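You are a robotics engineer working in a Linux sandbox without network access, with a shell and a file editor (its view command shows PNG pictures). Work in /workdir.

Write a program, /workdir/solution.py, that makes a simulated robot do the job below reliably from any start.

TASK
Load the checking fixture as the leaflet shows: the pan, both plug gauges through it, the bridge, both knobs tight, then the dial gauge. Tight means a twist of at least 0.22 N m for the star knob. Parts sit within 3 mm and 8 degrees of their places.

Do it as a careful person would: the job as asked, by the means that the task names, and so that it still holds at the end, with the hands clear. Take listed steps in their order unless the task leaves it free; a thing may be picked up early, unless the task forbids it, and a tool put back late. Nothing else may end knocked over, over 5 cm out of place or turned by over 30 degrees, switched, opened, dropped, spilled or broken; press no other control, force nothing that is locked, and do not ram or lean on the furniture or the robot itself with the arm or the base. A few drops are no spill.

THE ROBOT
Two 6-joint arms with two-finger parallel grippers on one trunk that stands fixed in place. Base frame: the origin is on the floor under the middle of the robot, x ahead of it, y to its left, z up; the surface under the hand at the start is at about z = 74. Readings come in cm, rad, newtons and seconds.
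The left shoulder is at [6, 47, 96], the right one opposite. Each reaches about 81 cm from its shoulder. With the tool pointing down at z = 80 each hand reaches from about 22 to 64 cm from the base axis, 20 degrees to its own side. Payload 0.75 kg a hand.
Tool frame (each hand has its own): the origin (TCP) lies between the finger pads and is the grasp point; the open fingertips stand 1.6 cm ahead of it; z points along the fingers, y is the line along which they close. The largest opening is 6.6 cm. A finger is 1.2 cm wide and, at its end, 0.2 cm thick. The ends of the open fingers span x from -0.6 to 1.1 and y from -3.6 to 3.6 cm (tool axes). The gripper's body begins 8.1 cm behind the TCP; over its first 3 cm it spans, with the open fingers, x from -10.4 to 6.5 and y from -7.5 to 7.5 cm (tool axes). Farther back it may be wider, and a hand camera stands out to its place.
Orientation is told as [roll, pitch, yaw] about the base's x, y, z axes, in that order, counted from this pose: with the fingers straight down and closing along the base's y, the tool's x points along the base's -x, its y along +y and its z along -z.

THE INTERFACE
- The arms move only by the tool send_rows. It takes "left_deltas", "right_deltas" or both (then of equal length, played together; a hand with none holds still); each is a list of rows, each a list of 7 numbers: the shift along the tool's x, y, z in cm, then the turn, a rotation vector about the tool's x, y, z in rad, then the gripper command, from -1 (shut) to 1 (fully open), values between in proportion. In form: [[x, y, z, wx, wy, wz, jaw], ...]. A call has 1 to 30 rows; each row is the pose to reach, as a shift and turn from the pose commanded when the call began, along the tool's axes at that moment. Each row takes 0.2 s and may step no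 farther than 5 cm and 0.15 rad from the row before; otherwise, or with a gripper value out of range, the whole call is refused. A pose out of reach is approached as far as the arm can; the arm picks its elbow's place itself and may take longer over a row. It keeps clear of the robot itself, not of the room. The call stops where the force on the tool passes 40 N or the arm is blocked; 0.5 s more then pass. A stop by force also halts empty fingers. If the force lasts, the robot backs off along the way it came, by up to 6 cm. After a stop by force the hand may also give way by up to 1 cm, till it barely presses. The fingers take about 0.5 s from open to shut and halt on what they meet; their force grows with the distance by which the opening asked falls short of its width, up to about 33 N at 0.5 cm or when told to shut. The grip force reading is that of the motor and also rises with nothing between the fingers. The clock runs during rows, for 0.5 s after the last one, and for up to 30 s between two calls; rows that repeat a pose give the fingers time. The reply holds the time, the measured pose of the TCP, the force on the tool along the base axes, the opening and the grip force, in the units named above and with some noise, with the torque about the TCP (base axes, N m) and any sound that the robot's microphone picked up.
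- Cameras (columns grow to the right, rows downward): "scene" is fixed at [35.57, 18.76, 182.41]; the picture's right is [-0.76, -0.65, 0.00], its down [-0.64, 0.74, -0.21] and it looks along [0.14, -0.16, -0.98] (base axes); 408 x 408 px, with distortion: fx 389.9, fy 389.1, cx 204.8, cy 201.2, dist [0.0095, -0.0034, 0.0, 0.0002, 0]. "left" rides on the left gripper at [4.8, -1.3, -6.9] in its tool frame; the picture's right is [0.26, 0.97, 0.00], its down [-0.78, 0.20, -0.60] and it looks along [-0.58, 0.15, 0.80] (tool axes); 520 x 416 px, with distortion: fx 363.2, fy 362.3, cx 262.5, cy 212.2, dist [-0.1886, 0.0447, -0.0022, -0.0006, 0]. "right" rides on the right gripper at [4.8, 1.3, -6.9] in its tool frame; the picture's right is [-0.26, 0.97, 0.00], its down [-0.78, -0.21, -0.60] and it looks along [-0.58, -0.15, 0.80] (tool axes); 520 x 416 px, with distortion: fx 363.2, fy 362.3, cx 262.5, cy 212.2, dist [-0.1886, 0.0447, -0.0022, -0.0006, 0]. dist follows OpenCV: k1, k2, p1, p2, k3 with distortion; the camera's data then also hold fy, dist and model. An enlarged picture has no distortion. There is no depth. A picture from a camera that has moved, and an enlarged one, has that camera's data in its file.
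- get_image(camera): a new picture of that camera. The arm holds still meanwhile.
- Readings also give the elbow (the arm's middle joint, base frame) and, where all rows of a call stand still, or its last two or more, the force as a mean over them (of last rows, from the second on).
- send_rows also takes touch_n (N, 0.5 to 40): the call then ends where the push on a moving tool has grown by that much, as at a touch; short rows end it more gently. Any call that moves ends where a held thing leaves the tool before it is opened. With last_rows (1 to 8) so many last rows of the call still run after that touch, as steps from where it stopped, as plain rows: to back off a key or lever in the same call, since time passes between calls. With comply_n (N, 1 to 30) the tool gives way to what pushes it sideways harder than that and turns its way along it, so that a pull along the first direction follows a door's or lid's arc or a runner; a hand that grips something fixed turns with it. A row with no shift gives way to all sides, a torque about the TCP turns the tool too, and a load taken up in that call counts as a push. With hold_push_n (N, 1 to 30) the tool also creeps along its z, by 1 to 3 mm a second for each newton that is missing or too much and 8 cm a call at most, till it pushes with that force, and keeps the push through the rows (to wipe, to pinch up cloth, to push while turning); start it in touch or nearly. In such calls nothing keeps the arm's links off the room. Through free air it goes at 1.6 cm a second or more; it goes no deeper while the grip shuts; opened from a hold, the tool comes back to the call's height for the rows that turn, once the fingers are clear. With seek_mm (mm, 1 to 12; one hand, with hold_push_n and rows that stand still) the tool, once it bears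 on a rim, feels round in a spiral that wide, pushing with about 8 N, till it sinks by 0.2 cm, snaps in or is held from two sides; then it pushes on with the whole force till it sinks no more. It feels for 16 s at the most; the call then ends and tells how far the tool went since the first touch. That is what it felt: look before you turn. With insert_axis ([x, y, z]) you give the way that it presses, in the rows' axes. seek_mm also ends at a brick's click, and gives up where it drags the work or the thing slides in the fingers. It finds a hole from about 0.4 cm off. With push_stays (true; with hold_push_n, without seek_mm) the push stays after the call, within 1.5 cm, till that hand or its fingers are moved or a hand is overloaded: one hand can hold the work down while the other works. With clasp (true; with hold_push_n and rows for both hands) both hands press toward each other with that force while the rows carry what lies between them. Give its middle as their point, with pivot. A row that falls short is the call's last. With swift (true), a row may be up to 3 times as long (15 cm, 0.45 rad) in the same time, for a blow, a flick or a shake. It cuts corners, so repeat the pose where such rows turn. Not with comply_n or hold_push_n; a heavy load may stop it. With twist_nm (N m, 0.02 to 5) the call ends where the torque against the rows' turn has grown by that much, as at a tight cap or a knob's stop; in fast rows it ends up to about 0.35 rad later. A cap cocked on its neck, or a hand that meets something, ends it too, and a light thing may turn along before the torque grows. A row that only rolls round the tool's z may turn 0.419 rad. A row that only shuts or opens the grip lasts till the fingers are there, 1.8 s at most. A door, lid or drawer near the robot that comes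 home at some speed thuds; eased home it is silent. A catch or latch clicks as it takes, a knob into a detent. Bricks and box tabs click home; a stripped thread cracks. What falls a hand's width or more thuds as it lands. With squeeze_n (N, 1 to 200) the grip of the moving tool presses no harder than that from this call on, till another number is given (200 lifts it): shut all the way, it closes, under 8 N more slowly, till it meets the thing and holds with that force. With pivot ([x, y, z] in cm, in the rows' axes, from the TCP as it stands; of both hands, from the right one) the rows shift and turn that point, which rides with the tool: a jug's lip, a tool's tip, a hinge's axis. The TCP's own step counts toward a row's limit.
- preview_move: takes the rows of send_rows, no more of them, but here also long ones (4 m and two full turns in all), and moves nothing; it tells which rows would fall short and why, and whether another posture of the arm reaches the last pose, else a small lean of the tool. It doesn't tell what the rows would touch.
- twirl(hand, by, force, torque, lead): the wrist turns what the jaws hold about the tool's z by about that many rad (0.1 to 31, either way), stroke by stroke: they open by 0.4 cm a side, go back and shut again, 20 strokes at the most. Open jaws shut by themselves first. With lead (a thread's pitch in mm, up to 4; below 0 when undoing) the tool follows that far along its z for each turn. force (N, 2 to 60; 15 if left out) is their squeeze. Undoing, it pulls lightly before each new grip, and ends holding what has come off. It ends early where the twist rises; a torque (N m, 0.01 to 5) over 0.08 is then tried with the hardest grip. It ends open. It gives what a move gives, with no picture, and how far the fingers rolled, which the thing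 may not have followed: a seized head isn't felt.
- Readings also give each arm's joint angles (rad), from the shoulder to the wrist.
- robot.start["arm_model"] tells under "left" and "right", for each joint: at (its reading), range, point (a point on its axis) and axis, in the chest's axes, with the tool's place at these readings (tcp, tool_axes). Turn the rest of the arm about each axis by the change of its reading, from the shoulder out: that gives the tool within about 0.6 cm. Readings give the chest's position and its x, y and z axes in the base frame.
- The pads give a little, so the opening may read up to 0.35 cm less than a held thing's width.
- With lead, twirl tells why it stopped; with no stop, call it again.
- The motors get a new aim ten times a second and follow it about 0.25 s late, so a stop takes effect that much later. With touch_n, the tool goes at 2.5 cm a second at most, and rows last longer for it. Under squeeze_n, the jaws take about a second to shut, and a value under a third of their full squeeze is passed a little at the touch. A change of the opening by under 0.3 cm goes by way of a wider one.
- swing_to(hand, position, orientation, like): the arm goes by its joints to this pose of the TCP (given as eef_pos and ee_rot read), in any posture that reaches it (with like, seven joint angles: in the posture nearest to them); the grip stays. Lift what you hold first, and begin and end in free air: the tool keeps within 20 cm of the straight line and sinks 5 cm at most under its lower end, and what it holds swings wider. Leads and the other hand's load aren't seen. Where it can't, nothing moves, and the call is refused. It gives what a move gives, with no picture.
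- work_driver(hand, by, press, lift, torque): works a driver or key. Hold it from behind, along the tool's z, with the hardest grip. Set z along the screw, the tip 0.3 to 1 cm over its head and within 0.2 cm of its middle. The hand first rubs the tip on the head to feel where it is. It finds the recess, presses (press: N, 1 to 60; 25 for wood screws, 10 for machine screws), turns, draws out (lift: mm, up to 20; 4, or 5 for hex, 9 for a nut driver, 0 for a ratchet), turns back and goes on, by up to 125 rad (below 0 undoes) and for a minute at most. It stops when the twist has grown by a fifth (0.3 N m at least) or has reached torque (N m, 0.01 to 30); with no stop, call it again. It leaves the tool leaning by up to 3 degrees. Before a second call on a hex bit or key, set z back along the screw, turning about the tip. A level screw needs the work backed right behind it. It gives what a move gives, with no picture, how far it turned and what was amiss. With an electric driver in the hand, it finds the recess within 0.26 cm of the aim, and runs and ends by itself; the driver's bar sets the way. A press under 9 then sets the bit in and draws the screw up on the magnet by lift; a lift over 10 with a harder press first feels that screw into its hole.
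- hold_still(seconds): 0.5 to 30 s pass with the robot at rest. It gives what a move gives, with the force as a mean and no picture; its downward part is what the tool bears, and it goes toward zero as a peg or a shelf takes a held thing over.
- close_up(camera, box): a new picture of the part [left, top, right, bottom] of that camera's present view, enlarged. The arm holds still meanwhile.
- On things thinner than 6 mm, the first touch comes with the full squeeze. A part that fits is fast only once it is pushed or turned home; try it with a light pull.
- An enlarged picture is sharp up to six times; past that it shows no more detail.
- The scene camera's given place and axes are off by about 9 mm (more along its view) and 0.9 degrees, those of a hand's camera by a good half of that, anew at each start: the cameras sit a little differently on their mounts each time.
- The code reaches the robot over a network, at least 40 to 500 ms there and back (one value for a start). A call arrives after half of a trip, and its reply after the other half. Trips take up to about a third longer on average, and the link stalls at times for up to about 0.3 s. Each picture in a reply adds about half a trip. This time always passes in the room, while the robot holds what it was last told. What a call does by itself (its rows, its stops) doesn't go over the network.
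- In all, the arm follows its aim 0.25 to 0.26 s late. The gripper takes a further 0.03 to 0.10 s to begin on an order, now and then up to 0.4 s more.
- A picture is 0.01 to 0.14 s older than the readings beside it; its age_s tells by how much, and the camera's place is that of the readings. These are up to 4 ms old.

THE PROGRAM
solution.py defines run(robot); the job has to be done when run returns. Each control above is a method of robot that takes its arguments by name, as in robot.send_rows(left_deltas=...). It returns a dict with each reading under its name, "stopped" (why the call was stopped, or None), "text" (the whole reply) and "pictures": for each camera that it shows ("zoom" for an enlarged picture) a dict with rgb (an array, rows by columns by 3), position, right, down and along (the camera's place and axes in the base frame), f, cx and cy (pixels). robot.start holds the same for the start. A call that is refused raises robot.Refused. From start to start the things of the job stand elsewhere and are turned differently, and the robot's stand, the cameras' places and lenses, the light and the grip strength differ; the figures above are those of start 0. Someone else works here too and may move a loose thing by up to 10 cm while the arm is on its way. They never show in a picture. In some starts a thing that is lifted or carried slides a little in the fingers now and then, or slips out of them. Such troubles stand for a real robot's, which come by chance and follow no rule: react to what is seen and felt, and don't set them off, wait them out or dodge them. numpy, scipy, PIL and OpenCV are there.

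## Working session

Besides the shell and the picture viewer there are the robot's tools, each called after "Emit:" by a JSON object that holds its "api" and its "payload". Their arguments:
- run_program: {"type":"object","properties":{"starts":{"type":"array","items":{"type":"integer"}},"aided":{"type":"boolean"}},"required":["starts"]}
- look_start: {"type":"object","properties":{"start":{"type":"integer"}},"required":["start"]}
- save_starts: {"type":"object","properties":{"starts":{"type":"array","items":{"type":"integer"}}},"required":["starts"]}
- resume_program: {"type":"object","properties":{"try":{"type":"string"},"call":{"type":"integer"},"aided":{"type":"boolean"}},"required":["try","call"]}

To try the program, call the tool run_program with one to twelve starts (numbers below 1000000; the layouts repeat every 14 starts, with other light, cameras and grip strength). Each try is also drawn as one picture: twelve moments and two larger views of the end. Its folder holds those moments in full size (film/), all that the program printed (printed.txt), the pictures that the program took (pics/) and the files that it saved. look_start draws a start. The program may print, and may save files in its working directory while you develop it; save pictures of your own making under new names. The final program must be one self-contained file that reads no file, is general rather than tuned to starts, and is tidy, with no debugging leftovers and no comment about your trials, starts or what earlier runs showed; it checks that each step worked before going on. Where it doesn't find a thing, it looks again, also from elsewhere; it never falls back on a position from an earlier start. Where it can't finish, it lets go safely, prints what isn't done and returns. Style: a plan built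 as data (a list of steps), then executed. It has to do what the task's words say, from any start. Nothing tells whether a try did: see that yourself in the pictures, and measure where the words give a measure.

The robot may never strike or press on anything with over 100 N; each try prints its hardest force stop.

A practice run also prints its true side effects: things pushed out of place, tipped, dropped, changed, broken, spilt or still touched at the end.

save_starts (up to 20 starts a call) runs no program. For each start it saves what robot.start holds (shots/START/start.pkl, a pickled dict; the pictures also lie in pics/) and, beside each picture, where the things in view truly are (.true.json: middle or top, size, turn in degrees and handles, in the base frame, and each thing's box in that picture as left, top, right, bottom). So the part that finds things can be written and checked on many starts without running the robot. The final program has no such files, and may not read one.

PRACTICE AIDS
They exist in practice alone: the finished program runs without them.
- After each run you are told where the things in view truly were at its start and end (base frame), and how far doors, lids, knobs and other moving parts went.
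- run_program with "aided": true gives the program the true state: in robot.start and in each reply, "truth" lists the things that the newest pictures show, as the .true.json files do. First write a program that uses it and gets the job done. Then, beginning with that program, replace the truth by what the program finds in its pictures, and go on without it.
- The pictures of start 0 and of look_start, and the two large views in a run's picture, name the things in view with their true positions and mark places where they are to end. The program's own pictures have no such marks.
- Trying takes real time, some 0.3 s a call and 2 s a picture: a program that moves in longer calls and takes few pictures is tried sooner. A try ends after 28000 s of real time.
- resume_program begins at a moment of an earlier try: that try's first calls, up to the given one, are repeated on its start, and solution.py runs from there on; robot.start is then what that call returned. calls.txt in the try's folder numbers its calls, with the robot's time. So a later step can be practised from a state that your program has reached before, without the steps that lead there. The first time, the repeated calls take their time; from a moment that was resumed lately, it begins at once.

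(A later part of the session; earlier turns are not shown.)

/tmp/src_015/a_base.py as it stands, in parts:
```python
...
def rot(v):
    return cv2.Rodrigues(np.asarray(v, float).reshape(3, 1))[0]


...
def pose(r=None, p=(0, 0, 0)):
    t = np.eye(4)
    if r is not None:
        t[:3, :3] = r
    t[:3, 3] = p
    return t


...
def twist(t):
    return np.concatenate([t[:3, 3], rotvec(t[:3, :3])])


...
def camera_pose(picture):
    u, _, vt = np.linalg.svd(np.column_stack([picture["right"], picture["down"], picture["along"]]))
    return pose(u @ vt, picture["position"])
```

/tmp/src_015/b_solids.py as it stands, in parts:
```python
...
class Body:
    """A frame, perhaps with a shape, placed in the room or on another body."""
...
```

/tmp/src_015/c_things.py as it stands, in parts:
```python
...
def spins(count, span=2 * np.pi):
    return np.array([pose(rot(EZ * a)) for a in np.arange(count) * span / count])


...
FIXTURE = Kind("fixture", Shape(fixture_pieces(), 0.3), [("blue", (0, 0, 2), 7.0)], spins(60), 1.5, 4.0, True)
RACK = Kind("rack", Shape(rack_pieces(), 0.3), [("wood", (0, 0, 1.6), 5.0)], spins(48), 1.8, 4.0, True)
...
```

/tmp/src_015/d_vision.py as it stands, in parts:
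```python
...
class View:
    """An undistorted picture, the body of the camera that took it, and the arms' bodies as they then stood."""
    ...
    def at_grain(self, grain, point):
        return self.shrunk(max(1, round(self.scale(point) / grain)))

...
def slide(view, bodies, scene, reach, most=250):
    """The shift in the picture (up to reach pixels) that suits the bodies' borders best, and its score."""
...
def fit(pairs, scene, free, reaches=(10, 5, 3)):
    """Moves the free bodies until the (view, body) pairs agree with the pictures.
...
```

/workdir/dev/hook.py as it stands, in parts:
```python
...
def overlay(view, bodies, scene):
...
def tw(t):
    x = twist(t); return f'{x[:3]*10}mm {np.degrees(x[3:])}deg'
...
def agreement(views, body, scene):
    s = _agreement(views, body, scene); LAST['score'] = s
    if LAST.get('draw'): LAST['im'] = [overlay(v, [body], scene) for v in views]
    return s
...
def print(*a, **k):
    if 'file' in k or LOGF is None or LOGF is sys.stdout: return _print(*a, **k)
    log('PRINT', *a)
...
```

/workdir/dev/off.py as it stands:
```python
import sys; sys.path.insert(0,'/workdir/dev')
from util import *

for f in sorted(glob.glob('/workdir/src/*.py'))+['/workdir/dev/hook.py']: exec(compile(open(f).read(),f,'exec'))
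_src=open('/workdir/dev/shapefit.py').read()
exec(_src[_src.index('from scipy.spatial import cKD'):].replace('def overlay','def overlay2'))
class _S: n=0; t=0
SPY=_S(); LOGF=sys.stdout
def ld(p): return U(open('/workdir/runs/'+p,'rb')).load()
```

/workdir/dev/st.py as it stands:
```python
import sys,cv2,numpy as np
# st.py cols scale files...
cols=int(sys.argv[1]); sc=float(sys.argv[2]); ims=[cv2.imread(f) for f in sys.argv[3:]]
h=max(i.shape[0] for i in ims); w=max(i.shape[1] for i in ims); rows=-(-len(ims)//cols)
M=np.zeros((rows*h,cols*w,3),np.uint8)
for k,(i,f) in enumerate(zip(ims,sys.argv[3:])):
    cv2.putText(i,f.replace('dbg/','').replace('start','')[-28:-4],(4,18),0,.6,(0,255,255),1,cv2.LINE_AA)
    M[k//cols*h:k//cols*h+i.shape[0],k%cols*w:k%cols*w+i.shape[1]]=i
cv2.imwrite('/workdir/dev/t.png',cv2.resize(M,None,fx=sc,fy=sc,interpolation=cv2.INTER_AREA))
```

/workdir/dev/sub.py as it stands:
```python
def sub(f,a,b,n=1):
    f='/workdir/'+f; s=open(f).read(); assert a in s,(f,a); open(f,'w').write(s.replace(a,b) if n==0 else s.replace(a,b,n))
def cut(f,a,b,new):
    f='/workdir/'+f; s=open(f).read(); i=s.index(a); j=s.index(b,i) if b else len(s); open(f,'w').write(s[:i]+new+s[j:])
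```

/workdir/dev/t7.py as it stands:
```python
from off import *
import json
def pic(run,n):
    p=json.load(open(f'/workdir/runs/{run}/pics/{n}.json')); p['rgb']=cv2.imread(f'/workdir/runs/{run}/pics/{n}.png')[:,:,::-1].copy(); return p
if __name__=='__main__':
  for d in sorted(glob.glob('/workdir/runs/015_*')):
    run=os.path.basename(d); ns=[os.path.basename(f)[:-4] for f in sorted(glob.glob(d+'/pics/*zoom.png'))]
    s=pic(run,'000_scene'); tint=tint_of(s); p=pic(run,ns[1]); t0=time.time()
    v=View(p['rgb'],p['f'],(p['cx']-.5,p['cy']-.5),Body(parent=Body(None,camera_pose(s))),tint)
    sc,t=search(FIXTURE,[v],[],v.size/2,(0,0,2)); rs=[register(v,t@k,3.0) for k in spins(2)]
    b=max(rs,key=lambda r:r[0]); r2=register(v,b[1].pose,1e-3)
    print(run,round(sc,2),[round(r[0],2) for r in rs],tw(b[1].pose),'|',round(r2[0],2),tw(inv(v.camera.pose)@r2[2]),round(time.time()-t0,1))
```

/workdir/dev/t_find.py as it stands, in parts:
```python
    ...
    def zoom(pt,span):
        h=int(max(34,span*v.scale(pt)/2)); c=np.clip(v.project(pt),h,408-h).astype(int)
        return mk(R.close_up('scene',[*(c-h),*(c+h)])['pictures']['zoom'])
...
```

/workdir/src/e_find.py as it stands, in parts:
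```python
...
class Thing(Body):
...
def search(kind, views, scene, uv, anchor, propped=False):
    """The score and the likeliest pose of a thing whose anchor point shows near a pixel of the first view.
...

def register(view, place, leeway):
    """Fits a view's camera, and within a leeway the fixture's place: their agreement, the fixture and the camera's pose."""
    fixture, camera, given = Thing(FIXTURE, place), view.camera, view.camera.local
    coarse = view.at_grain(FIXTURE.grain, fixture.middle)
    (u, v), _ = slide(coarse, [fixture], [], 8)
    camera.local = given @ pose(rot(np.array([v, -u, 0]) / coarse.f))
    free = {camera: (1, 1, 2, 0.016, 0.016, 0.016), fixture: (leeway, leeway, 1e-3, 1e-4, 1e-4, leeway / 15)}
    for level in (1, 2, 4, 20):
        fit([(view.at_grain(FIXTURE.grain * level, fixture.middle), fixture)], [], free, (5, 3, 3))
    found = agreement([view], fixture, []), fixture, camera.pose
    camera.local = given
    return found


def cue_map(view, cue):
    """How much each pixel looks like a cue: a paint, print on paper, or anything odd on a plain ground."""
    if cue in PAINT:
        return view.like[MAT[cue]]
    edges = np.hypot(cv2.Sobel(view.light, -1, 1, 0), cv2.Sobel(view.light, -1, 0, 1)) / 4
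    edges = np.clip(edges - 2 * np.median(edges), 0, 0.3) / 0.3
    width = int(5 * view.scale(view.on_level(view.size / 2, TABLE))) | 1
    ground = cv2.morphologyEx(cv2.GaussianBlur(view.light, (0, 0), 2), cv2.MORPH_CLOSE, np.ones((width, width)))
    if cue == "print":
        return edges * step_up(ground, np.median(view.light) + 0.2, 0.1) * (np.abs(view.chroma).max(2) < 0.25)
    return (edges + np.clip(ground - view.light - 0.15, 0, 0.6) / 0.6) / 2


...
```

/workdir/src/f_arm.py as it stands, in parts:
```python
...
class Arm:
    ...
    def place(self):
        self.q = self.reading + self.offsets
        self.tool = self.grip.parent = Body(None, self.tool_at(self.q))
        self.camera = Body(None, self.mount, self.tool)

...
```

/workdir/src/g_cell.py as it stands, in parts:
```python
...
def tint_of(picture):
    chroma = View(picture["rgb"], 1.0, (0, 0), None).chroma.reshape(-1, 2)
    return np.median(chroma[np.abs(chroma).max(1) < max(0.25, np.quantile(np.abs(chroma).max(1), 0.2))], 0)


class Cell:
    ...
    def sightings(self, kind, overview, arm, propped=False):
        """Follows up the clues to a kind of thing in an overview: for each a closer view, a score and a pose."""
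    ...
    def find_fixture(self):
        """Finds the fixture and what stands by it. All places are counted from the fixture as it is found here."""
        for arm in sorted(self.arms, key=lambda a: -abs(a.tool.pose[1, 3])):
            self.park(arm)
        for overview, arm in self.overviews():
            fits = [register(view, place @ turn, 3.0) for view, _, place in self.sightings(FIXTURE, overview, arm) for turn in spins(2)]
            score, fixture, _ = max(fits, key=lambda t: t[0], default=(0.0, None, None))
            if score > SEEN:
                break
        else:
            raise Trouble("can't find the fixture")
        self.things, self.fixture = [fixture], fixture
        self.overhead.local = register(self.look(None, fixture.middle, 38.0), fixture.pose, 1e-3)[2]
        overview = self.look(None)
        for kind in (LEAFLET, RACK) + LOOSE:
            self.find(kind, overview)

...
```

```bash
cd /workdir && export OMP_NUM_THREADS=1; cat > dev/t8.py <<'E'
from t7 import *
for run in sys.argv[1:]:
    d='/workdir/runs/'+run
    ns=[os.path.basename(f)[:-4] for f in sorted(glob.glob(d+'/pics/*zoom.png'))]
    s=pic(run,'000_scene'); tint=tint_of(s)
    print(run, ns[:5], tint)
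    for n in ns[1:3]:
        p=pic(run,n)
        v=View(p['rgb'],p['f'],(p['cx']-.5,p['cy']-.5),Body(parent=Body(None,camera_pose(s))),tint)
        sc,t=search(FIXTURE,[v],[],v.size/2,(0,0,2)); rs=[register(v,t@k,3.0) for k in spins(2)]
        print(n,round(sc,2),[(round(r[0],3),tw(r[1].pose)) for r in rs])
E
cd dev && python3 t8.py 018_start121; head -30 ../runs/018_start121/log.txt; ls ../runs/018_start121/pics | head -20
```

```text
018_start121 ['006_zoom', '007_zoom', '008_zoom', '009_zoom', '010_zoom'] [-0.04 -0.  ]
007_zoom 0.4 [(0.302, '[549.09  20.84 740.  ]mm [0.   0.   0.19]deg'), (0.446, '[530.13   8.67 740.  ]mm [  -0.      0.   -178.65]deg')]
008_zoom 0.36 [(0.533, '[529.33   9.78 740.  ]mm [0.   0.   1.32]deg'), (0.219, '[553.27  15.09 740.  ]mm [  -0.      0.   -179.64]deg')]
[0 0s] STEP find the fixture
[9 9s] find leaflet leafle [82.69  0.4  87.3 ] tilt 0.0
[11 9s] find rack NONE
[15 9s] find bridge bridge [62.18 39.65 74.59] tilt 0.0
[33 9s] find pan pan [42.36 27.57 75.4 ] tilt 0.0
[34 9s] find round plug gauge round  [35.4   3.99 76.21] tilt 1.8
[35 9s] find square plug gauge square [ 67.83 -27.98  76.24] tilt 4.9
[36 9s] find star knob star k [65.47 12.79 75.02] tilt 2.0
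[44 9s] find star knob star k [ 48.27 -38.96  75.29] tilt 49.4
[45 9s] find dial gauge dial g [36.63 -2.15 77.  ] tilt 2.0
[45 9s] STEP calibrate the left arm
[68 118s] calibrated left base [1.56 0.82 0.09] [0.06 0.04 1.01] off [-0.08 -0.07  0.44 -0.64  2.05  3.97] mount [-0.21 -0.09  0.43] [ 0.09 -0.16 -0.26] chi [2.0, 5.0, 5.0, 5.0, -1.0, 1.0, -1.0, 2.0, -1.0, 1.0, -1.0]
[68 118s] STEP calibrate the right arm
[91 175s] calibrated right base [1.35 0.64 0.01] [-0.04 -0.    1.36] off [ 0.05 -0.07  0.25 -0.35  0.74  2.53] mount [-0.11 -0.24 -0.37] [ 0.39 -0.22 -0.19] chi [2.0, 1.0, 1.0, 1.0, -1.0, 2.0, -1.0, 2.0, -1.0, 1.0, -1.0]
[92 176s] CHECKPOINT calibrate the right arm
[92 176s] STEP get all parts within reach
[92 176s] route pan 0.7 l@s0(38,29) lean16 a16 o1.8 c0.3 > l@0(48,1) lean16 a16 o1.8 c0.4
[92 176s] route round  0.9 l@s0(36,5) lean38 a40 o1.8 c0.2 > l@0(55,-3) lean40 a40 o1.2 c0.7
[92 176s] route square 2.1 r@s0(68,-29) lean44 a40 o1.8 c0.5 > r@0(50,5) lean40 a40 o1.2 c1.6
[92 176s] route bridge 0.5 l@s0(62,40) lean36 a36 o1.8 c0.2 > l@0(53,2) lean36 a36 o1.8 c0.3
[92 176s] route star k 1.9 l@s0(65,13) lean32 a30 o1.8 c0.3 > l@1(29,3) lean30 a30 o1.8 c0.3 > r@1(29,3) lean10 a10 o1.8 c0.0 > r@0(53,-10) lean10 a10 o1.8 c0.1
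[92 176s] route star k 0.1 r@s0(48,-40) lean39 a10 o1.8 c0.1 > r@0(53,-10) lean10 a10 o1.8 c0.0
[92 176s] route star k 0.6 l@s0(65,13) lean32 a30 o1.8 c0.3 > l@0(53,11) lean30 a30 o1.8 c0.3
[92 176s] route dial g 0.3 l@s0(36,-2) lean32 a30 o1.8 c0.1 > l@0(53,1) lean30 a30 o1.8 c0.1
[93 182s] CHECKPOINT get all parts within reach
[93 182s] STEP seat the pan
[93 182s] route pan 0.7 l@s0(38,29) lean16 a16 o1.8 c0.3 > l@0(48,1) lean16 a16 o1.8 c0.4
[100 199s] inspect left pan [43.21 26.11 75.4 ] tilt 0.0 moved [ 0.85 -1.46 -0.  ] low -0.00 score 0.55
[100 199s] route pan 0.6 l@s0(39,28) lean16 a16 o1.8 c0.3 > l@0(48,1) lean16 a16 o1.8 c0.4
[107 212s] settle 1 [0.77 0.74 1.89]
000_left.json
000_left.png
000_right.json
000_right.png
000_scene.json
000_scene.png
006_zoom.json
006_zoom.png
007_zoom.json
007_zoom.png
008_zoom.json
008_zoom.png
009_zoom.json
009_zoom.png
010_zoom.json
010_zoom.png
011_zoom.json
011_zoom.png
012_zoom.json
012_zoom.png
```

```bash
cd /workdir && python3 dev/st.py 3 1.3 runs/018_start121/pics/006_zoom.png runs/018_start121/pics/007_zoom.png runs/018_start121/pics/008_zoom.png
```

```text
(no output)
```

View /workdir/dev/t.png

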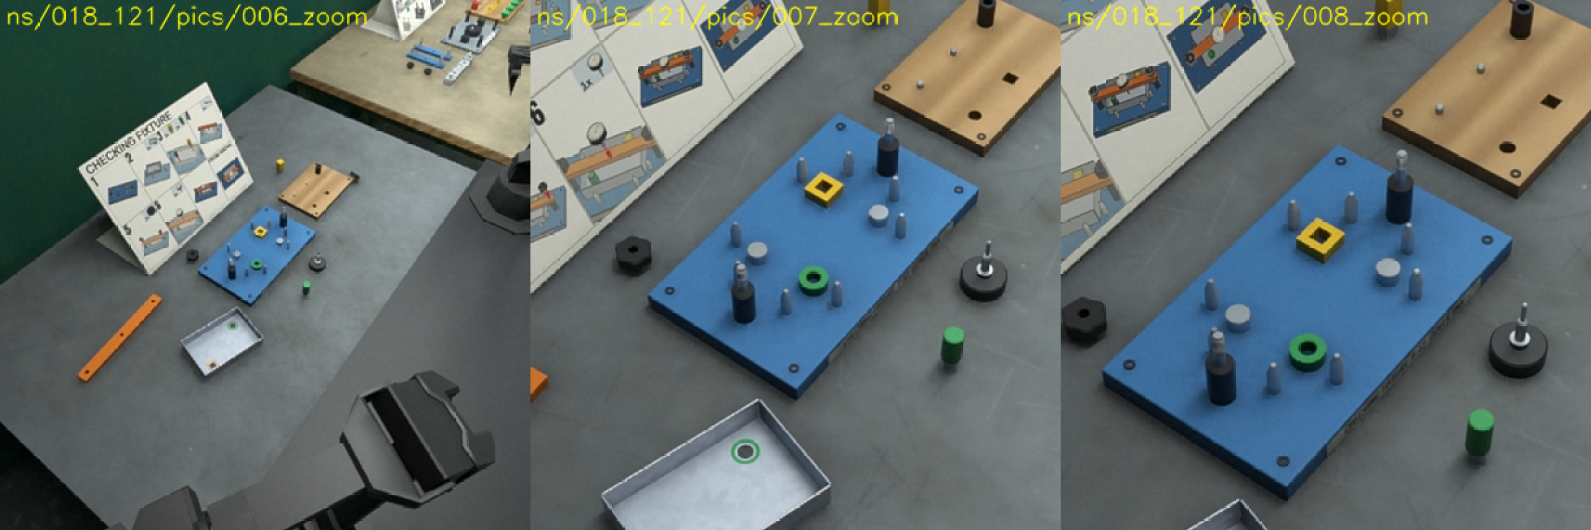

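```bash
cd /workdir && export OMP_NUM_THREADS=1; cat > dev/t8.py <<'E'
from t7 import *
run=sys.argv[1]
d='/workdir/runs/'+run
ns=[os.path.basename(f)[:-4] for f in sorted(glob.glob(d+'/pics/*zoom.png'))]
s=pic(run,'000_scene'); tint=tint_of(s)
p=pic(run,ns[1])
view=View(p['rgb'],p['f'],(p['cx']-.5,p['cy']-.5),Body(parent=Body(None,camera_pose(s))),tint)
sc,t=search(FIXTURE,[view],[],view.size/2,(0,0,2)); print(sc,tw(t), view.eye)
ims=[]
for k in spins(2):
    fixture, camera, given = Thing(FIXTURE, t@k), view.camera, view.camera.local
    ims.append(overlay(view,[fixture],[]))
    coarse = view.at_grain(FIXTURE.grain, fixture.middle)
    (u, v), _ = slide(coarse, [fixture], [], 8); print(u,v,_)
    camera.local = given @ pose(rot(np.array([v, -u, 0]) / coarse.f)); leeway=3
    free = {camera: (1, 1, 2, 0.016, 0.016, 0.016), fixture: (leeway, leeway, 1e-3, 1e-4, 1e-4, leeway / 15)}
    for level in (1, 2, 4, 20):
        fit([(view.at_grain(FIXTURE.grain * level, fixture.middle), fixture)], [], free, (5, 3, 3))
        print(level,tw(fixture.pose),tw(camera.local),agreement([view], fixture, []))
        if level in (1,20): ims.append(overlay(view,[fixture],[]))
    camera.local=given
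cv2.imwrite('t.png',np.vstack([np.hstack(ims[:3]),np.hstack(ims[3:])])[:,:,::-1])
E
cd dev && python3 t8.py 018_start121
```

```text
0.4005537456493221 [527.99  26.82 740.  ]mm [0. 0. 1.]deg [  4.49  62.3  170.21]
0.0 0.0 0.581951916217804
1 [549.75   1.67 740.  ]mm [0.  0.  0.9]deg [  0.2   -1.83 -32.83]mm [ 0.8  -0.05  0.05]deg 0.2548779189233935
2 [551.83   4.07 740.  ]mm [0.   0.   0.44]deg [  0.54  -2.57 -36.37]mm [ 0.77 -0.2   0.22]deg 0.28131402537070127
4 [550.69  14.41 740.  ]mm [0.   0.   0.36]deg [  1.14  -5.18 -43.78]mm [ 0.37 -0.43  0.5 ]deg 0.3043224975459281
20 [549.09  20.84 740.  ]mm [0.   0.   0.19]deg [  1.46  -6.89 -48.4 ]mm [ 0.09 -0.55  0.65]deg 0.301907324989361
0.0 0.0 0.5369142889976501
1 [543.16  37.42 740.  ]mm [  -0.      0.   -179.27]deg [ 2.02 -1.01 -5.87]mm [ 0.02 -0.61  0.76]deg 0.07708366224772371
2 [544.65  32.08 740.  ]mm [  -0.     0.  -179.8]deg [  1.86  -2.84 -18.99]mm [ 0.04 -0.73  0.82]deg 0.21310281834056521
4 [529.96  10.19 740.  ]mm [  -0.     0.  -178.7]deg [-1.3   2.17  0.21]mm [ 0.63  0.49 -0.54]deg 0.44956797868929643
20 [530.13   8.67 740.  ]mm [  -0.      0.   -178.65]deg [-1.38  2.67  1.86]mm [ 0.71  0.53 -0.58]deg 0.4463610245202657
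```

View /workdir/dev/t.png

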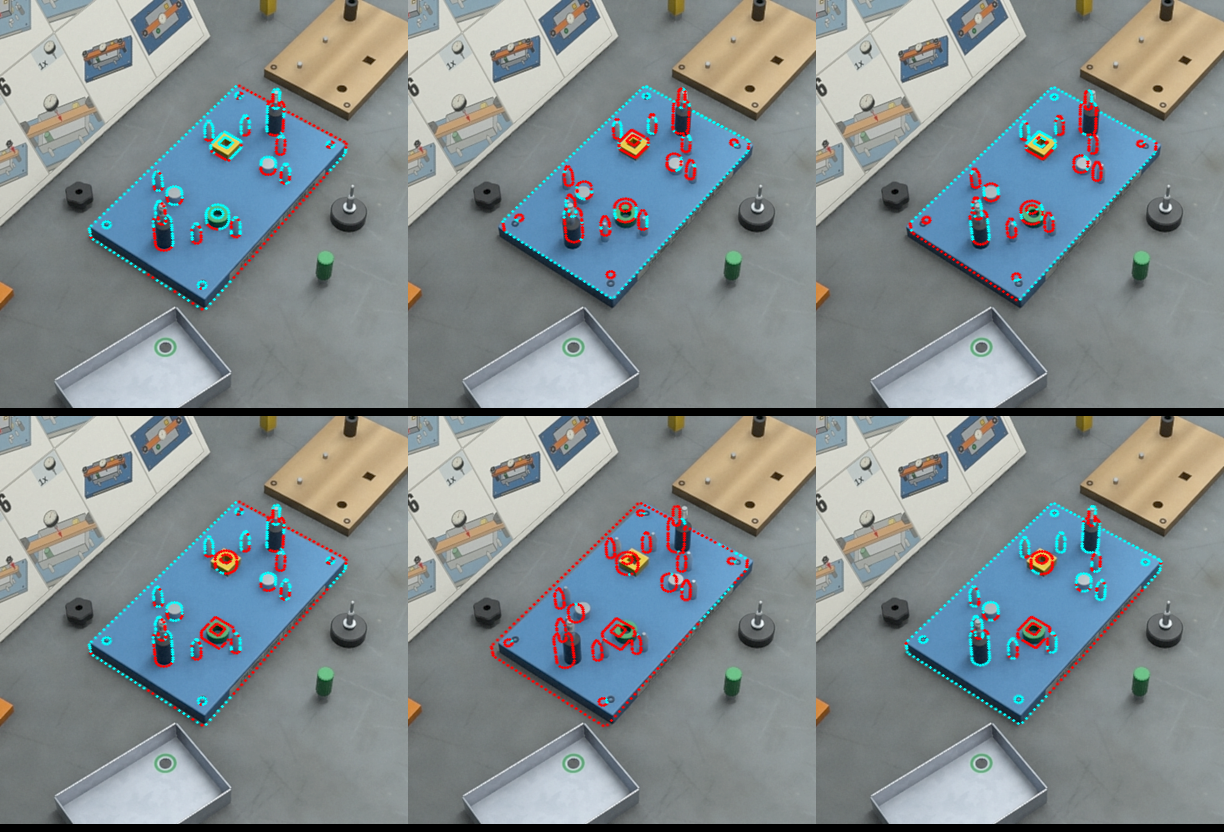

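```bash
cd /workdir && export OMP_NUM_THREADS=1 PYTHONPATH=dev; python3 - <<'E'
from sub import *
cut('src/e_find.py','def register(','def cue_map(','''def register(view, place, leeway):
    """Fits a view's camera, and within a leeway the fixture's place: their agreement, the fixture and the camera's pose.

    Only the bushes tell the fixture's two ends apart, so each fit is judged both ways round."""
    camera, given, found = view.camera, view.camera.local, []
    coarse = view.at_grain(FIXTURE.grain, place[:3, 3])
    (u, v), _ = slide(coarse, [Thing(FIXTURE, place)], [], 8)
    for levels in ((1, 2, 4, 20), (2, 4, 20), (4, 20)):
        fixture, camera.local = Thing(FIXTURE, place), given @ pose(rot(np.array([v, -u, 0]) / coarse.f))
        free = {camera: (1, 1, 2, 0.016, 0.016, 0.016), fixture: (leeway, leeway, 1e-3, 1e-4, 1e-4, leeway / 15)}
        for level in levels:
            fit([(view.at_grain(FIXTURE.grain * level, fixture.middle), fixture)], [], free, (4, 3, 3))
        twins = [Thing(FIXTURE, fixture.pose @ turn) for turn in spins(2)]
        found += [(agreement([view], twin, []), twin, camera.pose) for twin in twins]
    camera.local = given
    return max(found, key=lambda t: t[0])


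''')
sub('src/g_cell.py',"fits = [register(view, place @ turn, 3.0) for view, _, place in self.sightings(FIXTURE, overview, arm) for turn in spins(2)]","fits = [register(view, place, 3.0) for view, _, place in self.sightings(FIXTURE, overview, arm)]")
E
cat > dev/t8.py <<'E'
from t7 import *
import off
for d in sorted(glob.glob('/workdir/runs/01[5678]_*')):
    run=os.path.basename(d); ns=[os.path.basename(f)[:-4] for f in sorted(glob.glob(d+'/pics/0[01]*zoom.png'))]
    if len(ns)<3: continue
    s=pic(run,'000_scene'); tint=tint_of(s); p=pic(run,ns[1]); t0=time.time()
    v=View(p['rgb'],p['f'],(p['cx']-.5,p['cy']-.5),Body(parent=Body(None,camera_pose(s))),tint)
    sc,t=search(FIXTURE,[v],[],v.size/2,(0,0,2))
    S=[]; ag=off.agreement
    def a(*k): S.append(round(ag(*k),2)); return S[-1]
    off.agreement=a
    b=register(v,t,3.0); r2=register(v,b[1].pose,1e-3); off.agreement=ag
    print(run,round(sc,2),S,twist(b[1].pose)[[0,1,5]],round(time.time()-t0,1))
E
cd dev && python3 t8.py
```

```text
Traceback (most recent call last):
  File "/workdir/dev/t8.py", line 1, in <module>
    from t7 import *
  File "/workdir/dev/t7.py", line 1, in <module>
    from off import *
  File "/workdir/dev/off.py", line 2, in <module>
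    from util import *
  File "/workdir/dev/util.py", line 1, in <module>
    import pickle, numpy as np, cv2, glob, sys
ModuleNotFoundError: No module named 'cv2'
```

```bash
cd /workdir/dev && export OMP_NUM_THREADS=1; python3 t8.py
```

```text
015_start18 0.48 [0.59, 0.48, 0.59, 0.48, 0.59, 0.48, 0.59, 0.47, 0.59, 0.48, 0.59, 0.48] [52.1 -0.8 -0. ] 3.5
015_start2 0.6 [0.61, 0.49, 0.61, 0.49, 0.61, 0.49, 0.61, 0.49, 0.61, 0.49, 0.61, 0.49] [51.13 -6.38 -0.01] 2.5
015_start21 0.5 [0.6, 0.48, 0.6, 0.48, 0.6, 0.48, 0.6, 0.48, 0.6, 0.48, 0.6, 0.48] [52.87 -1.63 -0.  ] 3.4
015_start29 0.27 [0.52, 0.45, 0.52, 0.45, 0.52, 0.45, 0.52, 0.45, 0.52, 0.44, 0.52, 0.45] [51.49 -1.07 -0.  ] 3.5
015_start31 0.45 [0.57, 0.45, 0.57, 0.45, 0.57, 0.45, 0.57, 0.45, 0.57, 0.45, 0.57, 0.45] [52.69 -6.93 -0.01] 3.3
015_start33 0.52 [0.53, 0.43, 0.53, 0.43, 0.53, 0.43, 0.53, 0.43, 0.53, 0.43, 0.53, 0.43] [51.58 -3.8  -0.  ] 3.8
015_start34 0.46 [0.61, 0.49, 0.61, 0.49, 0.61, 0.49, 0.61, 0.49, 0.62, 0.49, 0.62, 0.49] [50.98 -0.74 -0.01] 3.9
015_start36 0.5 [0.63, 0.5, 0.63, 0.5, 0.62, 0.5, 0.62, 0.5, 0.63, 0.5, 0.62, 0.5] [51.52 -1.53 -0.02] 3.6
015_start38 0.49 [0.54, 0.43, 0.54, 0.44, 0.53, 0.43, 0.53, 0.43, 0.53, 0.43, 0.54, 0.43] [52.48 -0.52 -0.  ] 3.4
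015_start40 0.47 [0.56, 0.45, 0.56, 0.45, 0.56, 0.45, 0.56, 0.45, 0.56, 0.45, 0.56, 0.45] [50.93 -0.89 -0.01] 2.7
015_start42 0.42 [0.55, 0.44, 0.55, 0.44, 0.55, 0.44, 0.55, 0.44, 0.55, 0.44, 0.55, 0.44] [57.04  3.42  0.  ] 2.5
015_start5 0.52 [0.56, 0.44, 0.56, 0.44, 0.56, 0.44, 0.56, 0.44, 0.56, 0.44, 0.56, 0.44] [51.14 -5.81  0.01] 3.2
016_start100 0.37 [0.56, 0.45, 0.56, 0.45, 0.56, 0.45, 0.56, 0.45, 0.56, 0.45, 0.56, 0.45] [51.43 -6.17  0.  ] 2.8
016_start101 0.5 [0.56, 0.46, 0.56, 0.46, 0.56, 0.46, 0.56, 0.46, 0.56, 0.46, 0.55, 0.46] [52.19 -4.86  0.  ] 2.9
016_start102 0.58 [0.61, 0.49, 0.61, 0.49, 0.61, 0.49, 0.61, 0.48, 0.61, 0.49, 0.61, 0.49] [51.88 -1.2  -0.  ] 2.3
016_start103 0.42 [0.52, 0.41, 0.52, 0.41, 0.52, 0.41, 0.52, 0.41, 0.52, 0.41, 0.52, 0.41] [53.04 -5.69 -0.  ] 3.2
016_start104 0.52 [0.6, 0.47, 0.6, 0.47, 0.6, 0.47, 0.6, 0.47, 0.61, 0.47, 0.6, 0.47] [52.02  0.19 -0.01] 3.2
016_start105 0.38 [0.59, 0.44, 0.59, 0.45, 0.59, 0.45, 0.59, 0.45, 0.59, 0.44, 0.59, 0.44] [51.79 -1.23  0.01] 3.2
016_start106 0.57 [0.62, 0.49, 0.62, 0.49, 0.62, 0.49, 0.62, 0.49, 0.63, 0.49, 0.62, 0.49] [51.33 -1.14  0.01] 2.2
016_start107 0.59 [0.61, 0.49, 0.61, 0.49, 0.61, 0.49, 0.61, 0.49, 0.61, 0.49, 0.61, 0.49] [50.94  0.84  0.02] 2.2
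016_start108 0.55 [0.59, 0.48, 0.59, 0.48, 0.59, 0.48, 0.59, 0.48, 0.59, 0.48, 0.59, 0.48] [52.01 -0.14  0.01] 2.1
016_start29 0.27 [0.52, 0.45, 0.52, 0.45, 0.52, 0.45, 0.52, 0.45, 0.52, 0.45, 0.52, 0.45] [51.49 -1.07 -0.  ] 3.1
016_start33 0.52 [0.53, 0.43, 0.53, 0.43, 0.53, 0.43, 0.53, 0.43, 0.53, 0.43, 0.53, 0.43] [51.58 -3.79 -0.  ] 3.3
016_start40 0.47 [0.56, 0.45, 0.56, 0.45, 0.56, 0.45, 0.56, 0.45, 0.56, 0.45, 0.56, 0.45] [50.93 -0.88 -0.01] 3.3
017_start102 0.58 [0.61, 0.48, 0.61, 0.49, 0.61, 0.49, 0.61, 0.48, 0.61, 0.49, 0.61, 0.49] [51.88 -1.2  -0.  ] 2.3
017_start105 0.38 [0.59, 0.44, 0.59, 0.44, 0.59, 0.45, 0.59, 0.44, 0.59, 0.45, 0.59, 0.45] [51.8  -1.27  0.01] 3.3
017_start18 0.49 [0.59, 0.48, 0.59, 0.48, 0.59, 0.48, 0.59, 0.48, 0.59, 0.48, 0.59, 0.48] [52.1 -0.8 -0. ] 3.1
017_start40 0.47 [0.56, 0.45, 0.56, 0.45, 0.56, 0.45, 0.56, 0.45, 0.56, 0.45, 0.56, 0.45] [50.93 -0.88 -0.01] 3.5
018_start112 0.52 [0.52, 0.43, 0.53, 0.43, 0.52, 0.42, 0.52, 0.43, 0.52, 0.43, 0.52, 0.42] [56.97  4.2   0.  ] 3.2
018_start113 0.37 [0.58, 0.48, 0.58, 0.48, 0.58, 0.48, 0.57, 0.48, 0.58, 0.48, 0.58, 0.48] [50.9  -1.84  0.  ] 3.2
018_start114 0.35 [0.52, 0.42, 0.52, 0.42, 0.52, 0.42, 0.52, 0.42, 0.52, 0.42, 0.52, 0.42] [52.48 -5.98  0.01] 3.1
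018_start115 0.54 [0.58, 0.46, 0.58, 0.46, 0.58, 0.46, 0.58, 0.46, 0.58, 0.46, 0.58, 0.46] [51.38 -6.09 -0.  ] 2.3
018_start118 0.46 [0.57, 0.46, 0.57, 0.46, 0.57, 0.45, 0.56, 0.45, 0.56, 0.45, 0.57, 0.45] [52.14 -1.45 -0.  ] 3.1
018_start120 0.49 [0.63, 0.5, 0.63, 0.5, 0.63, 0.5, 0.63, 0.5, 0.63, 0.5, 0.63, 0.5] [51.39 -1.31  0.01] 3.0
018_start121 0.4 [0.3, 0.25, 0.53, 0.45, 0.53, 0.45, 0.29, 0.25, 0.53, 0.45, 0.53, 0.45] [52.88  0.93  0.02] 3.1
018_start122 0.6 [0.59, 0.46, 0.59, 0.46, 0.59, 0.46, 0.59, 0.46, 0.59, 0.46, 0.59, 0.46] [51.94 -0.72  0.01] 2.0
018_start123 0.54 [0.57, 0.47, 0.57, 0.47, 0.57, 0.47, 0.58, 0.47, 0.58, 0.47, 0.57, 0.47] [ 51.09 -20.37  -0.01] 2.8
018_start125 0.54 [0.6, 0.5, 0.6, 0.5, 0.6, 0.5, 0.6, 0.5, 0.6, 0.5, 0.6, 0.5] [58.16  3.57 -0.01] 2.9
```

```bash
cd /workdir/dev && export OMP_NUM_THREADS=1; grep -l "find rack NONE\|find leaflet NONE" ../runs/01*/log.txt; cat > t9.py <<'E'
from t7 import *
run='018_start121'
s=pic(run,'000_scene'); tint=tint_of(s); over=Body(None,camera_pose(s))
def V(n):
    p=pic(run,n); return View(p['rgb'],p['f'],(p['cx']-.5,p['cy']-.5),Body(parent=over),tint)
v=V('007_zoom'); sc,t=search(FIXTURE,[v],[],v.size/2,(0,0,2)); fx=register(v,t,3)[1]
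over.local=register(V('008_zoom'),fx.pose,1e-3)[2]
ims=[]
for n in range(10,17):
    v=V(f'{n:03d}_zoom'); ims.append(v.rgb)
    sc,t=search(RACK,[v],[fx],v.size/2,(0,0,1.6)); print(n,sc,tw(t)); ims[-1]=overlay(v,[Thing(RACK,t)],[fx])
ims.append(ims[-1])
cv2.imwrite('t.png',np.vstack([np.hstack(ims[:4]),np.hstack(ims[4:])])[:,:,::-1])
E
python3 t9.py
```

```text
../runs/018_start121/log.txt
10 0.06511006976552287 [851.66  -4.76 740.  ]mm [ -0.    -0.   113.88]deg
11 0.6518898619425978 [ 545.13 -275.02  740.  ]mm [0.   0.   1.31]deg
12 0.04351278859200214 [562.79 404.99 740.  ]mm [   0.     -0.   -174.38]deg
13 0.0367505481384766 [672.52 413.06 740.  ]mm [  -0.      0.   -172.35]degTraceback (most recent call last):
  File "/workdir/dev/t9.py", line 10, in <module>
    v=V(f'{n:03d}_zoom'); ims.append(v.rgb)
  File "/workdir/dev/t9.py", line 5, in V
    p=pic(run,n); return View(p['rgb'],p['f'],(p['cx']-.5,p['cy']-.5),Body(parent=over),tint)
  File "/workdir/dev/t7.py", line 4, in pic
    p=json.load(open(f'/workdir/runs/{run}/pics/{n}.json')); p['rgb']=cv2.imread(f'/workdir/runs/{run}/pics/{n}.png')[:,:,::-1].copy(); return p
                ~~~~^^^^^^^^^^^^^^^^^^^^^^^^^^^^^^^^^^^^^^
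FileNotFoundError: [Errno 2] No such file or directory: '/workdir/runs/018_start121/pics/014_zoom.json'
```

View /workdir/dev/t.png

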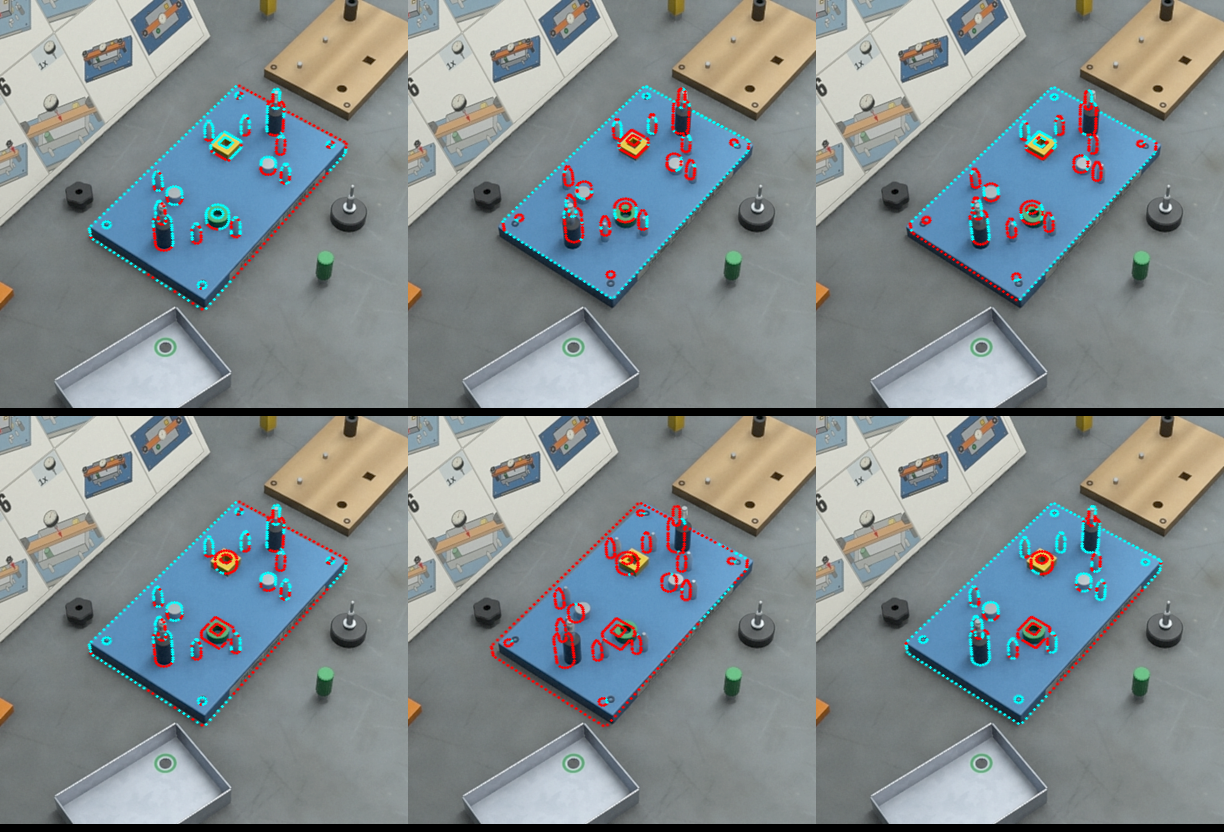

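```bash
cd /workdir && grep -n "bridge\|STEP\|PRINT" runs/018_start114/log.txt | cut -c1-220 | head -60; ls runs/018_start114/dbg | tail -60 | head -30
```

```text
1:[0 0s] STEP find the fixture
4:[11 12s] find bridge bridge [61.33 29.94 74.59] tilt 0.0
11:[17 12s] STEP calibrate the left arm
13:[40 72s] STEP calibrate the right arm
16:[67 148s] STEP get all parts within reach
20:[67 148s] route bridge 1.4 l@s0(62,30) lean6 a6 o1.8 c0.0 > l@4(29,-4) lean6 a6 o1.8 c0.0 > r@4(29,-3) lean18 a18 o1.8 c0.0 > r@0(52,-7) lean18 a18 o1.8 c0.1
27:[68 154s] STEP seat the pan
43:[125 246s] STEP put the round plug gauge through the pan
59:[180 324s] STEP put the square plug gauge through the pan
67:[206 369s] PRINT INJECT drop square [ 55.74 -10.12  86.52] tilt 4.2 [ 3.24 -4.16 12.52]
68:[208 371s] PRINT Trying again: the right arm was stopped on its way
88:[293 486s] STEP lay the bridge over the studs
89:[293 486s] route bridge 1.4 l@s0(62,30) lean6 a6 o1.8 c0.0 > l@4(29,-4) lean6 a6 o1.8 c0.0 > r@4(29,-3) lean18 a18 o1.8 c0.0 > r@0(52,-7) lean18 a18 o1.8 c0.1
90:[299 498s] inspect left bridge [61.35 29.87 74.6 ] tilt 0.0 moved [ 0.02 -0.07  0.01] low 0.01 score 0.60
91:[299 498s] route bridge 1.4 l@s0(62,30) lean6 a6 o1.8 c0.0 > l@4(29,-4) lean6 a6 o1.8 c0.0 > r@4(29,-3) lean18 a18 o1.8 c0.0 > r@0(52,-7) lean18 a18 o1.8 c0.1
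93:[311 516s] gauge S bridge [61.23 29.77 78.59] tilt 0.3 score 0.80 change [-0.   -0.17 -0.02]mm [-0.51 -0.28  0.13]deg
94:[311 516s] picked bridge width 2.59 of 2.6
95:[311 516s] route bridge 1.4 l@6(29,-4) lean6 a6 o1.8 c0.0 > r@6(29,-3) lean18 a18 o1.8 c0.0 > r@0(52,-7) lean18 a18 o1.8 c0.1
96:[315 524s] gauge S bridge [28.97 -3.98 79.33] tilt 0.5 score 0.59 change [-0.27  0.08  0.15]mm [ 0.25 -0.04 -0.02]deg
97:[315 524s] route bridge 1.4 l@6(29,-4) lean6 a6 o1.8 c0.0 > r@6(29,-3) lean18 a18 o1.8 c0.0 > r@0(52,-7) lean18 a18 o1.8 c0.1
100:[327 540s] route bridge 0.2 r@s0(29,-3) lean18 a18 o1.8 c0.0 > r@0(52,-7) lean18 a18 o1.8 c0.1
101:[335 558s] inspect right bridge [29.05 -3.96 74.6 ] tilt 0.0 moved [0.04 0.03 0.08] low 0.02 score 0.71
102:[335 558s] route bridge 0.2 r@s0(29,-3) lean18 a18 o1.8 c0.0 > r@0(52,-7) lean18 a18 o1.8 c0.1
103:[340 565s] fail check_unmoved bridge [29.05 -3.96 74.6 ] tilt 0.0 0.0009202787637052728
104:[340 565s] PRINT Trying again: the bridge has moved
105:[340 565s] route bridge 0.2 r@s0(29,-3) lean18 a18 o1.8 c0.0 > r@0(52,-7) lean18 a18 o1.8 c0.1
106:[346 574s] inspect right bridge [26.08 -4.95 74.6 ] tilt 0.0 moved [-2.97 -0.99 -0.  ] low 0.02 score 0.39
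107:[346 574s] route bridge inf 
108:[346 574s] PRINT Trying again: there is no way to take the bridge
109:[346 574s] route bridge inf 
110:[352 587s] inspect right bridge [26.06 -4.91 74.6 ] tilt 0.0 moved [-0.02  0.04 -0.  ] low 0.01 score 0.35
111:[352 587s] route bridge inf 
112:[352 587s] PRINT Trying again: there is no way to take the bridge
113:[352 587s] route bridge inf 
114:[356 598s] inspect right bridge [26.05 -4.91 74.6 ] tilt 0.0 moved [-0.01  0.   -0.  ] low 0.02 score 0.34
115:[356 598s] route bridge inf 
116:[356 598s] PRINT Trying again: there is no way to take the bridge
117:[356 598s] route bridge inf 
118:[360 609s] inspect right bridge [26.03 -4.95 74.6 ] tilt 0.0 moved [-0.02 -0.05  0.  ] low 0.02 score 0.34
119:[360 609s] route bridge inf 
120:[360 609s] PRINT Trying again: there is no way to take the bridge
121:[360 609s] route bridge inf 
122:[364 620s] inspect right bridge [26.07 -4.94 74.6 ] tilt 0.0 moved [ 0.04  0.02 -0.  ] low 0.02 score 0.34
123:[364 620s] route bridge inf 
124:[364 620s] PRINT Trying again: there is no way to take the bridge
125:[364 620s] route bridge inf 
126:[368 631s] inspect right bridge [26.07 -4.99 74.6 ] tilt 0.0 moved [ 0.   -0.05  0.  ] low 0.02 score 0.32
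127:[368 631s] route bridge inf 
128:[368 631s] PRINT Trying again: there is no way to take the bridge
129:[368 631s] route bridge inf 
130:[372 642s] inspect right bridge [26.1  -4.93 74.6 ] tilt 0.0 moved [ 0.03  0.05 -0.  ] low 0.02 score 0.36
131:[372 642s] route bridge inf 
132:[372 642s] PRINT Trying again: there is no way to take the bridge
133:[372 642s] route bridge inf 
134:[376 652s] inspect right bridge [26.04 -4.98 74.6 ] tilt 0.0 moved [-0.05 -0.05 -0.  ] low 0.02 score 0.33
135:[376 652s] route bridge inf 
136:[376 652s] PRINT Trying again: there is no way to take the bridge
137:[376 652s] route bridge inf 
138:[380 661s] inspect right bridge [26.07 -4.93 74.6 ] tilt 0.0 moved [0.02 0.04 0.  ] low 0.02 score 0.36
139:[380 661s] route bridge inf 
0179_locate.pkl
0186_inspect.jpg
0186_inspect.pkl
0190_check_unmoved.pkl
0204_gauge.jpg
0204_gauge_grip.pkl
0222_inspect.jpg
0222_inspect.pkl
0226_check_unmoved.pkl
0236_gauge.jpg
0236_gauge_grip.pkl
0243_gauge.jpg
0243_gauge_grip.pkl
0248_gauge.jpg
0248_gauge_grip.pkl
0292_inspect.jpg
0292_inspect.pkl
0292_locate.jpg
0299_inspect.jpg
0299_inspect.pkl
0303_check_unmoved.pkl
0311_gauge.jpg
0311_gauge_grip.pkl
0315_gauge.jpg
0315_gauge_grip.pkl
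0335_inspect.jpg
0335_inspect.pkl
0340_FAILcheck_unmoved.jpg
0340_check_unmoved.pkl
0346_inspect.jpg
```

```bash
cd /workdir && python3 dev/st.py 1 1 runs/018_start114/dbg/0340_FAILcheck_unmoved.jpg runs/018_start114/dbg/0346_inspect.jpg; grep -h "inspect" runs/01[5678]*/log.txt | grep -v fail | awk '{k=$5; s=$NF; a[k]=a[k]" "s} END{for(k in a) print k, a[k]}' | python3 -c "
import sys
for l in sys.stdin:
    w=l.split(); print(w[0], sorted(w[1:]))
" | tr -d "',"
```

```text
pan [0.40 0.45 0.48 0.49 0.50 0.51 0.51 0.52 0.53 0.53 0.54 0.54 0.54 0.54 0.55 0.55 0.55 0.55 0.55 0.56 0.57 0.57 0.59 0.59 0.61 0.61 0.62 0.63 0.63 0.64 0.65 0.69]
star [0.35 0.35 0.35 0.36 0.36 0.36 0.37 0.39 0.40 0.40 0.40 0.41 0.42 0.43 0.43 0.43 0.43 0.43 0.43 0.43 0.44 0.44 0.44 0.44 0.45 0.45 0.45 0.46 0.46 0.46 0.46 0.46 0.46 0.47 0.47 0.47 0.47 0.48 0.48 0.48 0.48 0.48 0.48 0.48 0.48 0.48 0.48 0.49 0.49 0.49 0.49 0.49 0.50 0.50 0.50 0.50 0.51 0.51 0.51 0.52 0.53 0.53 0.54 0.54 0.55 0.55 0.58 0.58 0.60 0.60 0.61 0.62]
dial [0.48 0.48 0.50 0.50 0.55 0.56 0.56 0.58 0.58 0.58 0.59 0.59 0.59 0.59 0.59 0.60 0.61 0.65 0.65 0.66 0.66 0.67 0.68 0.68 0.69 0.69 0.76]
square [0.20 0.22 0.31 0.35 0.41 0.44 0.48 0.49 0.49 0.49 0.50 0.51 0.52 0.52 0.52 0.54 0.54 0.54 0.55 0.55 0.56 0.56 0.56 0.57 0.57 0.58 0.58 0.58 0.59 0.59 0.59 0.59 0.59 0.59 0.60 0.60 0.60 0.60 0.61 0.61 0.61 0.61 0.61 0.61 0.61 0.62 0.62 0.63 0.63 0.64 0.65 0.66 0.66 0.67 0.67 0.69 0.72 0.77]
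round [0.45 0.51 0.57 0.57 0.57 0.59 0.61 0.62 0.63 0.64 0.65 0.66 0.66 0.66 0.67 0.67 0.68 0.69 0.69 0.70 0.70 0.70 0.71 0.71 0.71 0.72 0.73]
bridge [0.19 0.32 0.33 0.33 0.34 0.34 0.34 0.34 0.35 0.35 0.35 0.36 0.36 0.36 0.39 0.40 0.45 0.45 0.47 0.48 0.49 0.51 0.51 0.52 0.54 0.54 0.54 0.54 0.54 0.55 0.57 0.58 0.58 0.58 0.58 0.59 0.59 0.59 0.60 0.60 0.62 0.62 0.65 0.65 0.66 0.68 0.68 0.70 0.70 0.71 0.72 0.72 0.74 0.75 0.76 0.77 0.78]
```

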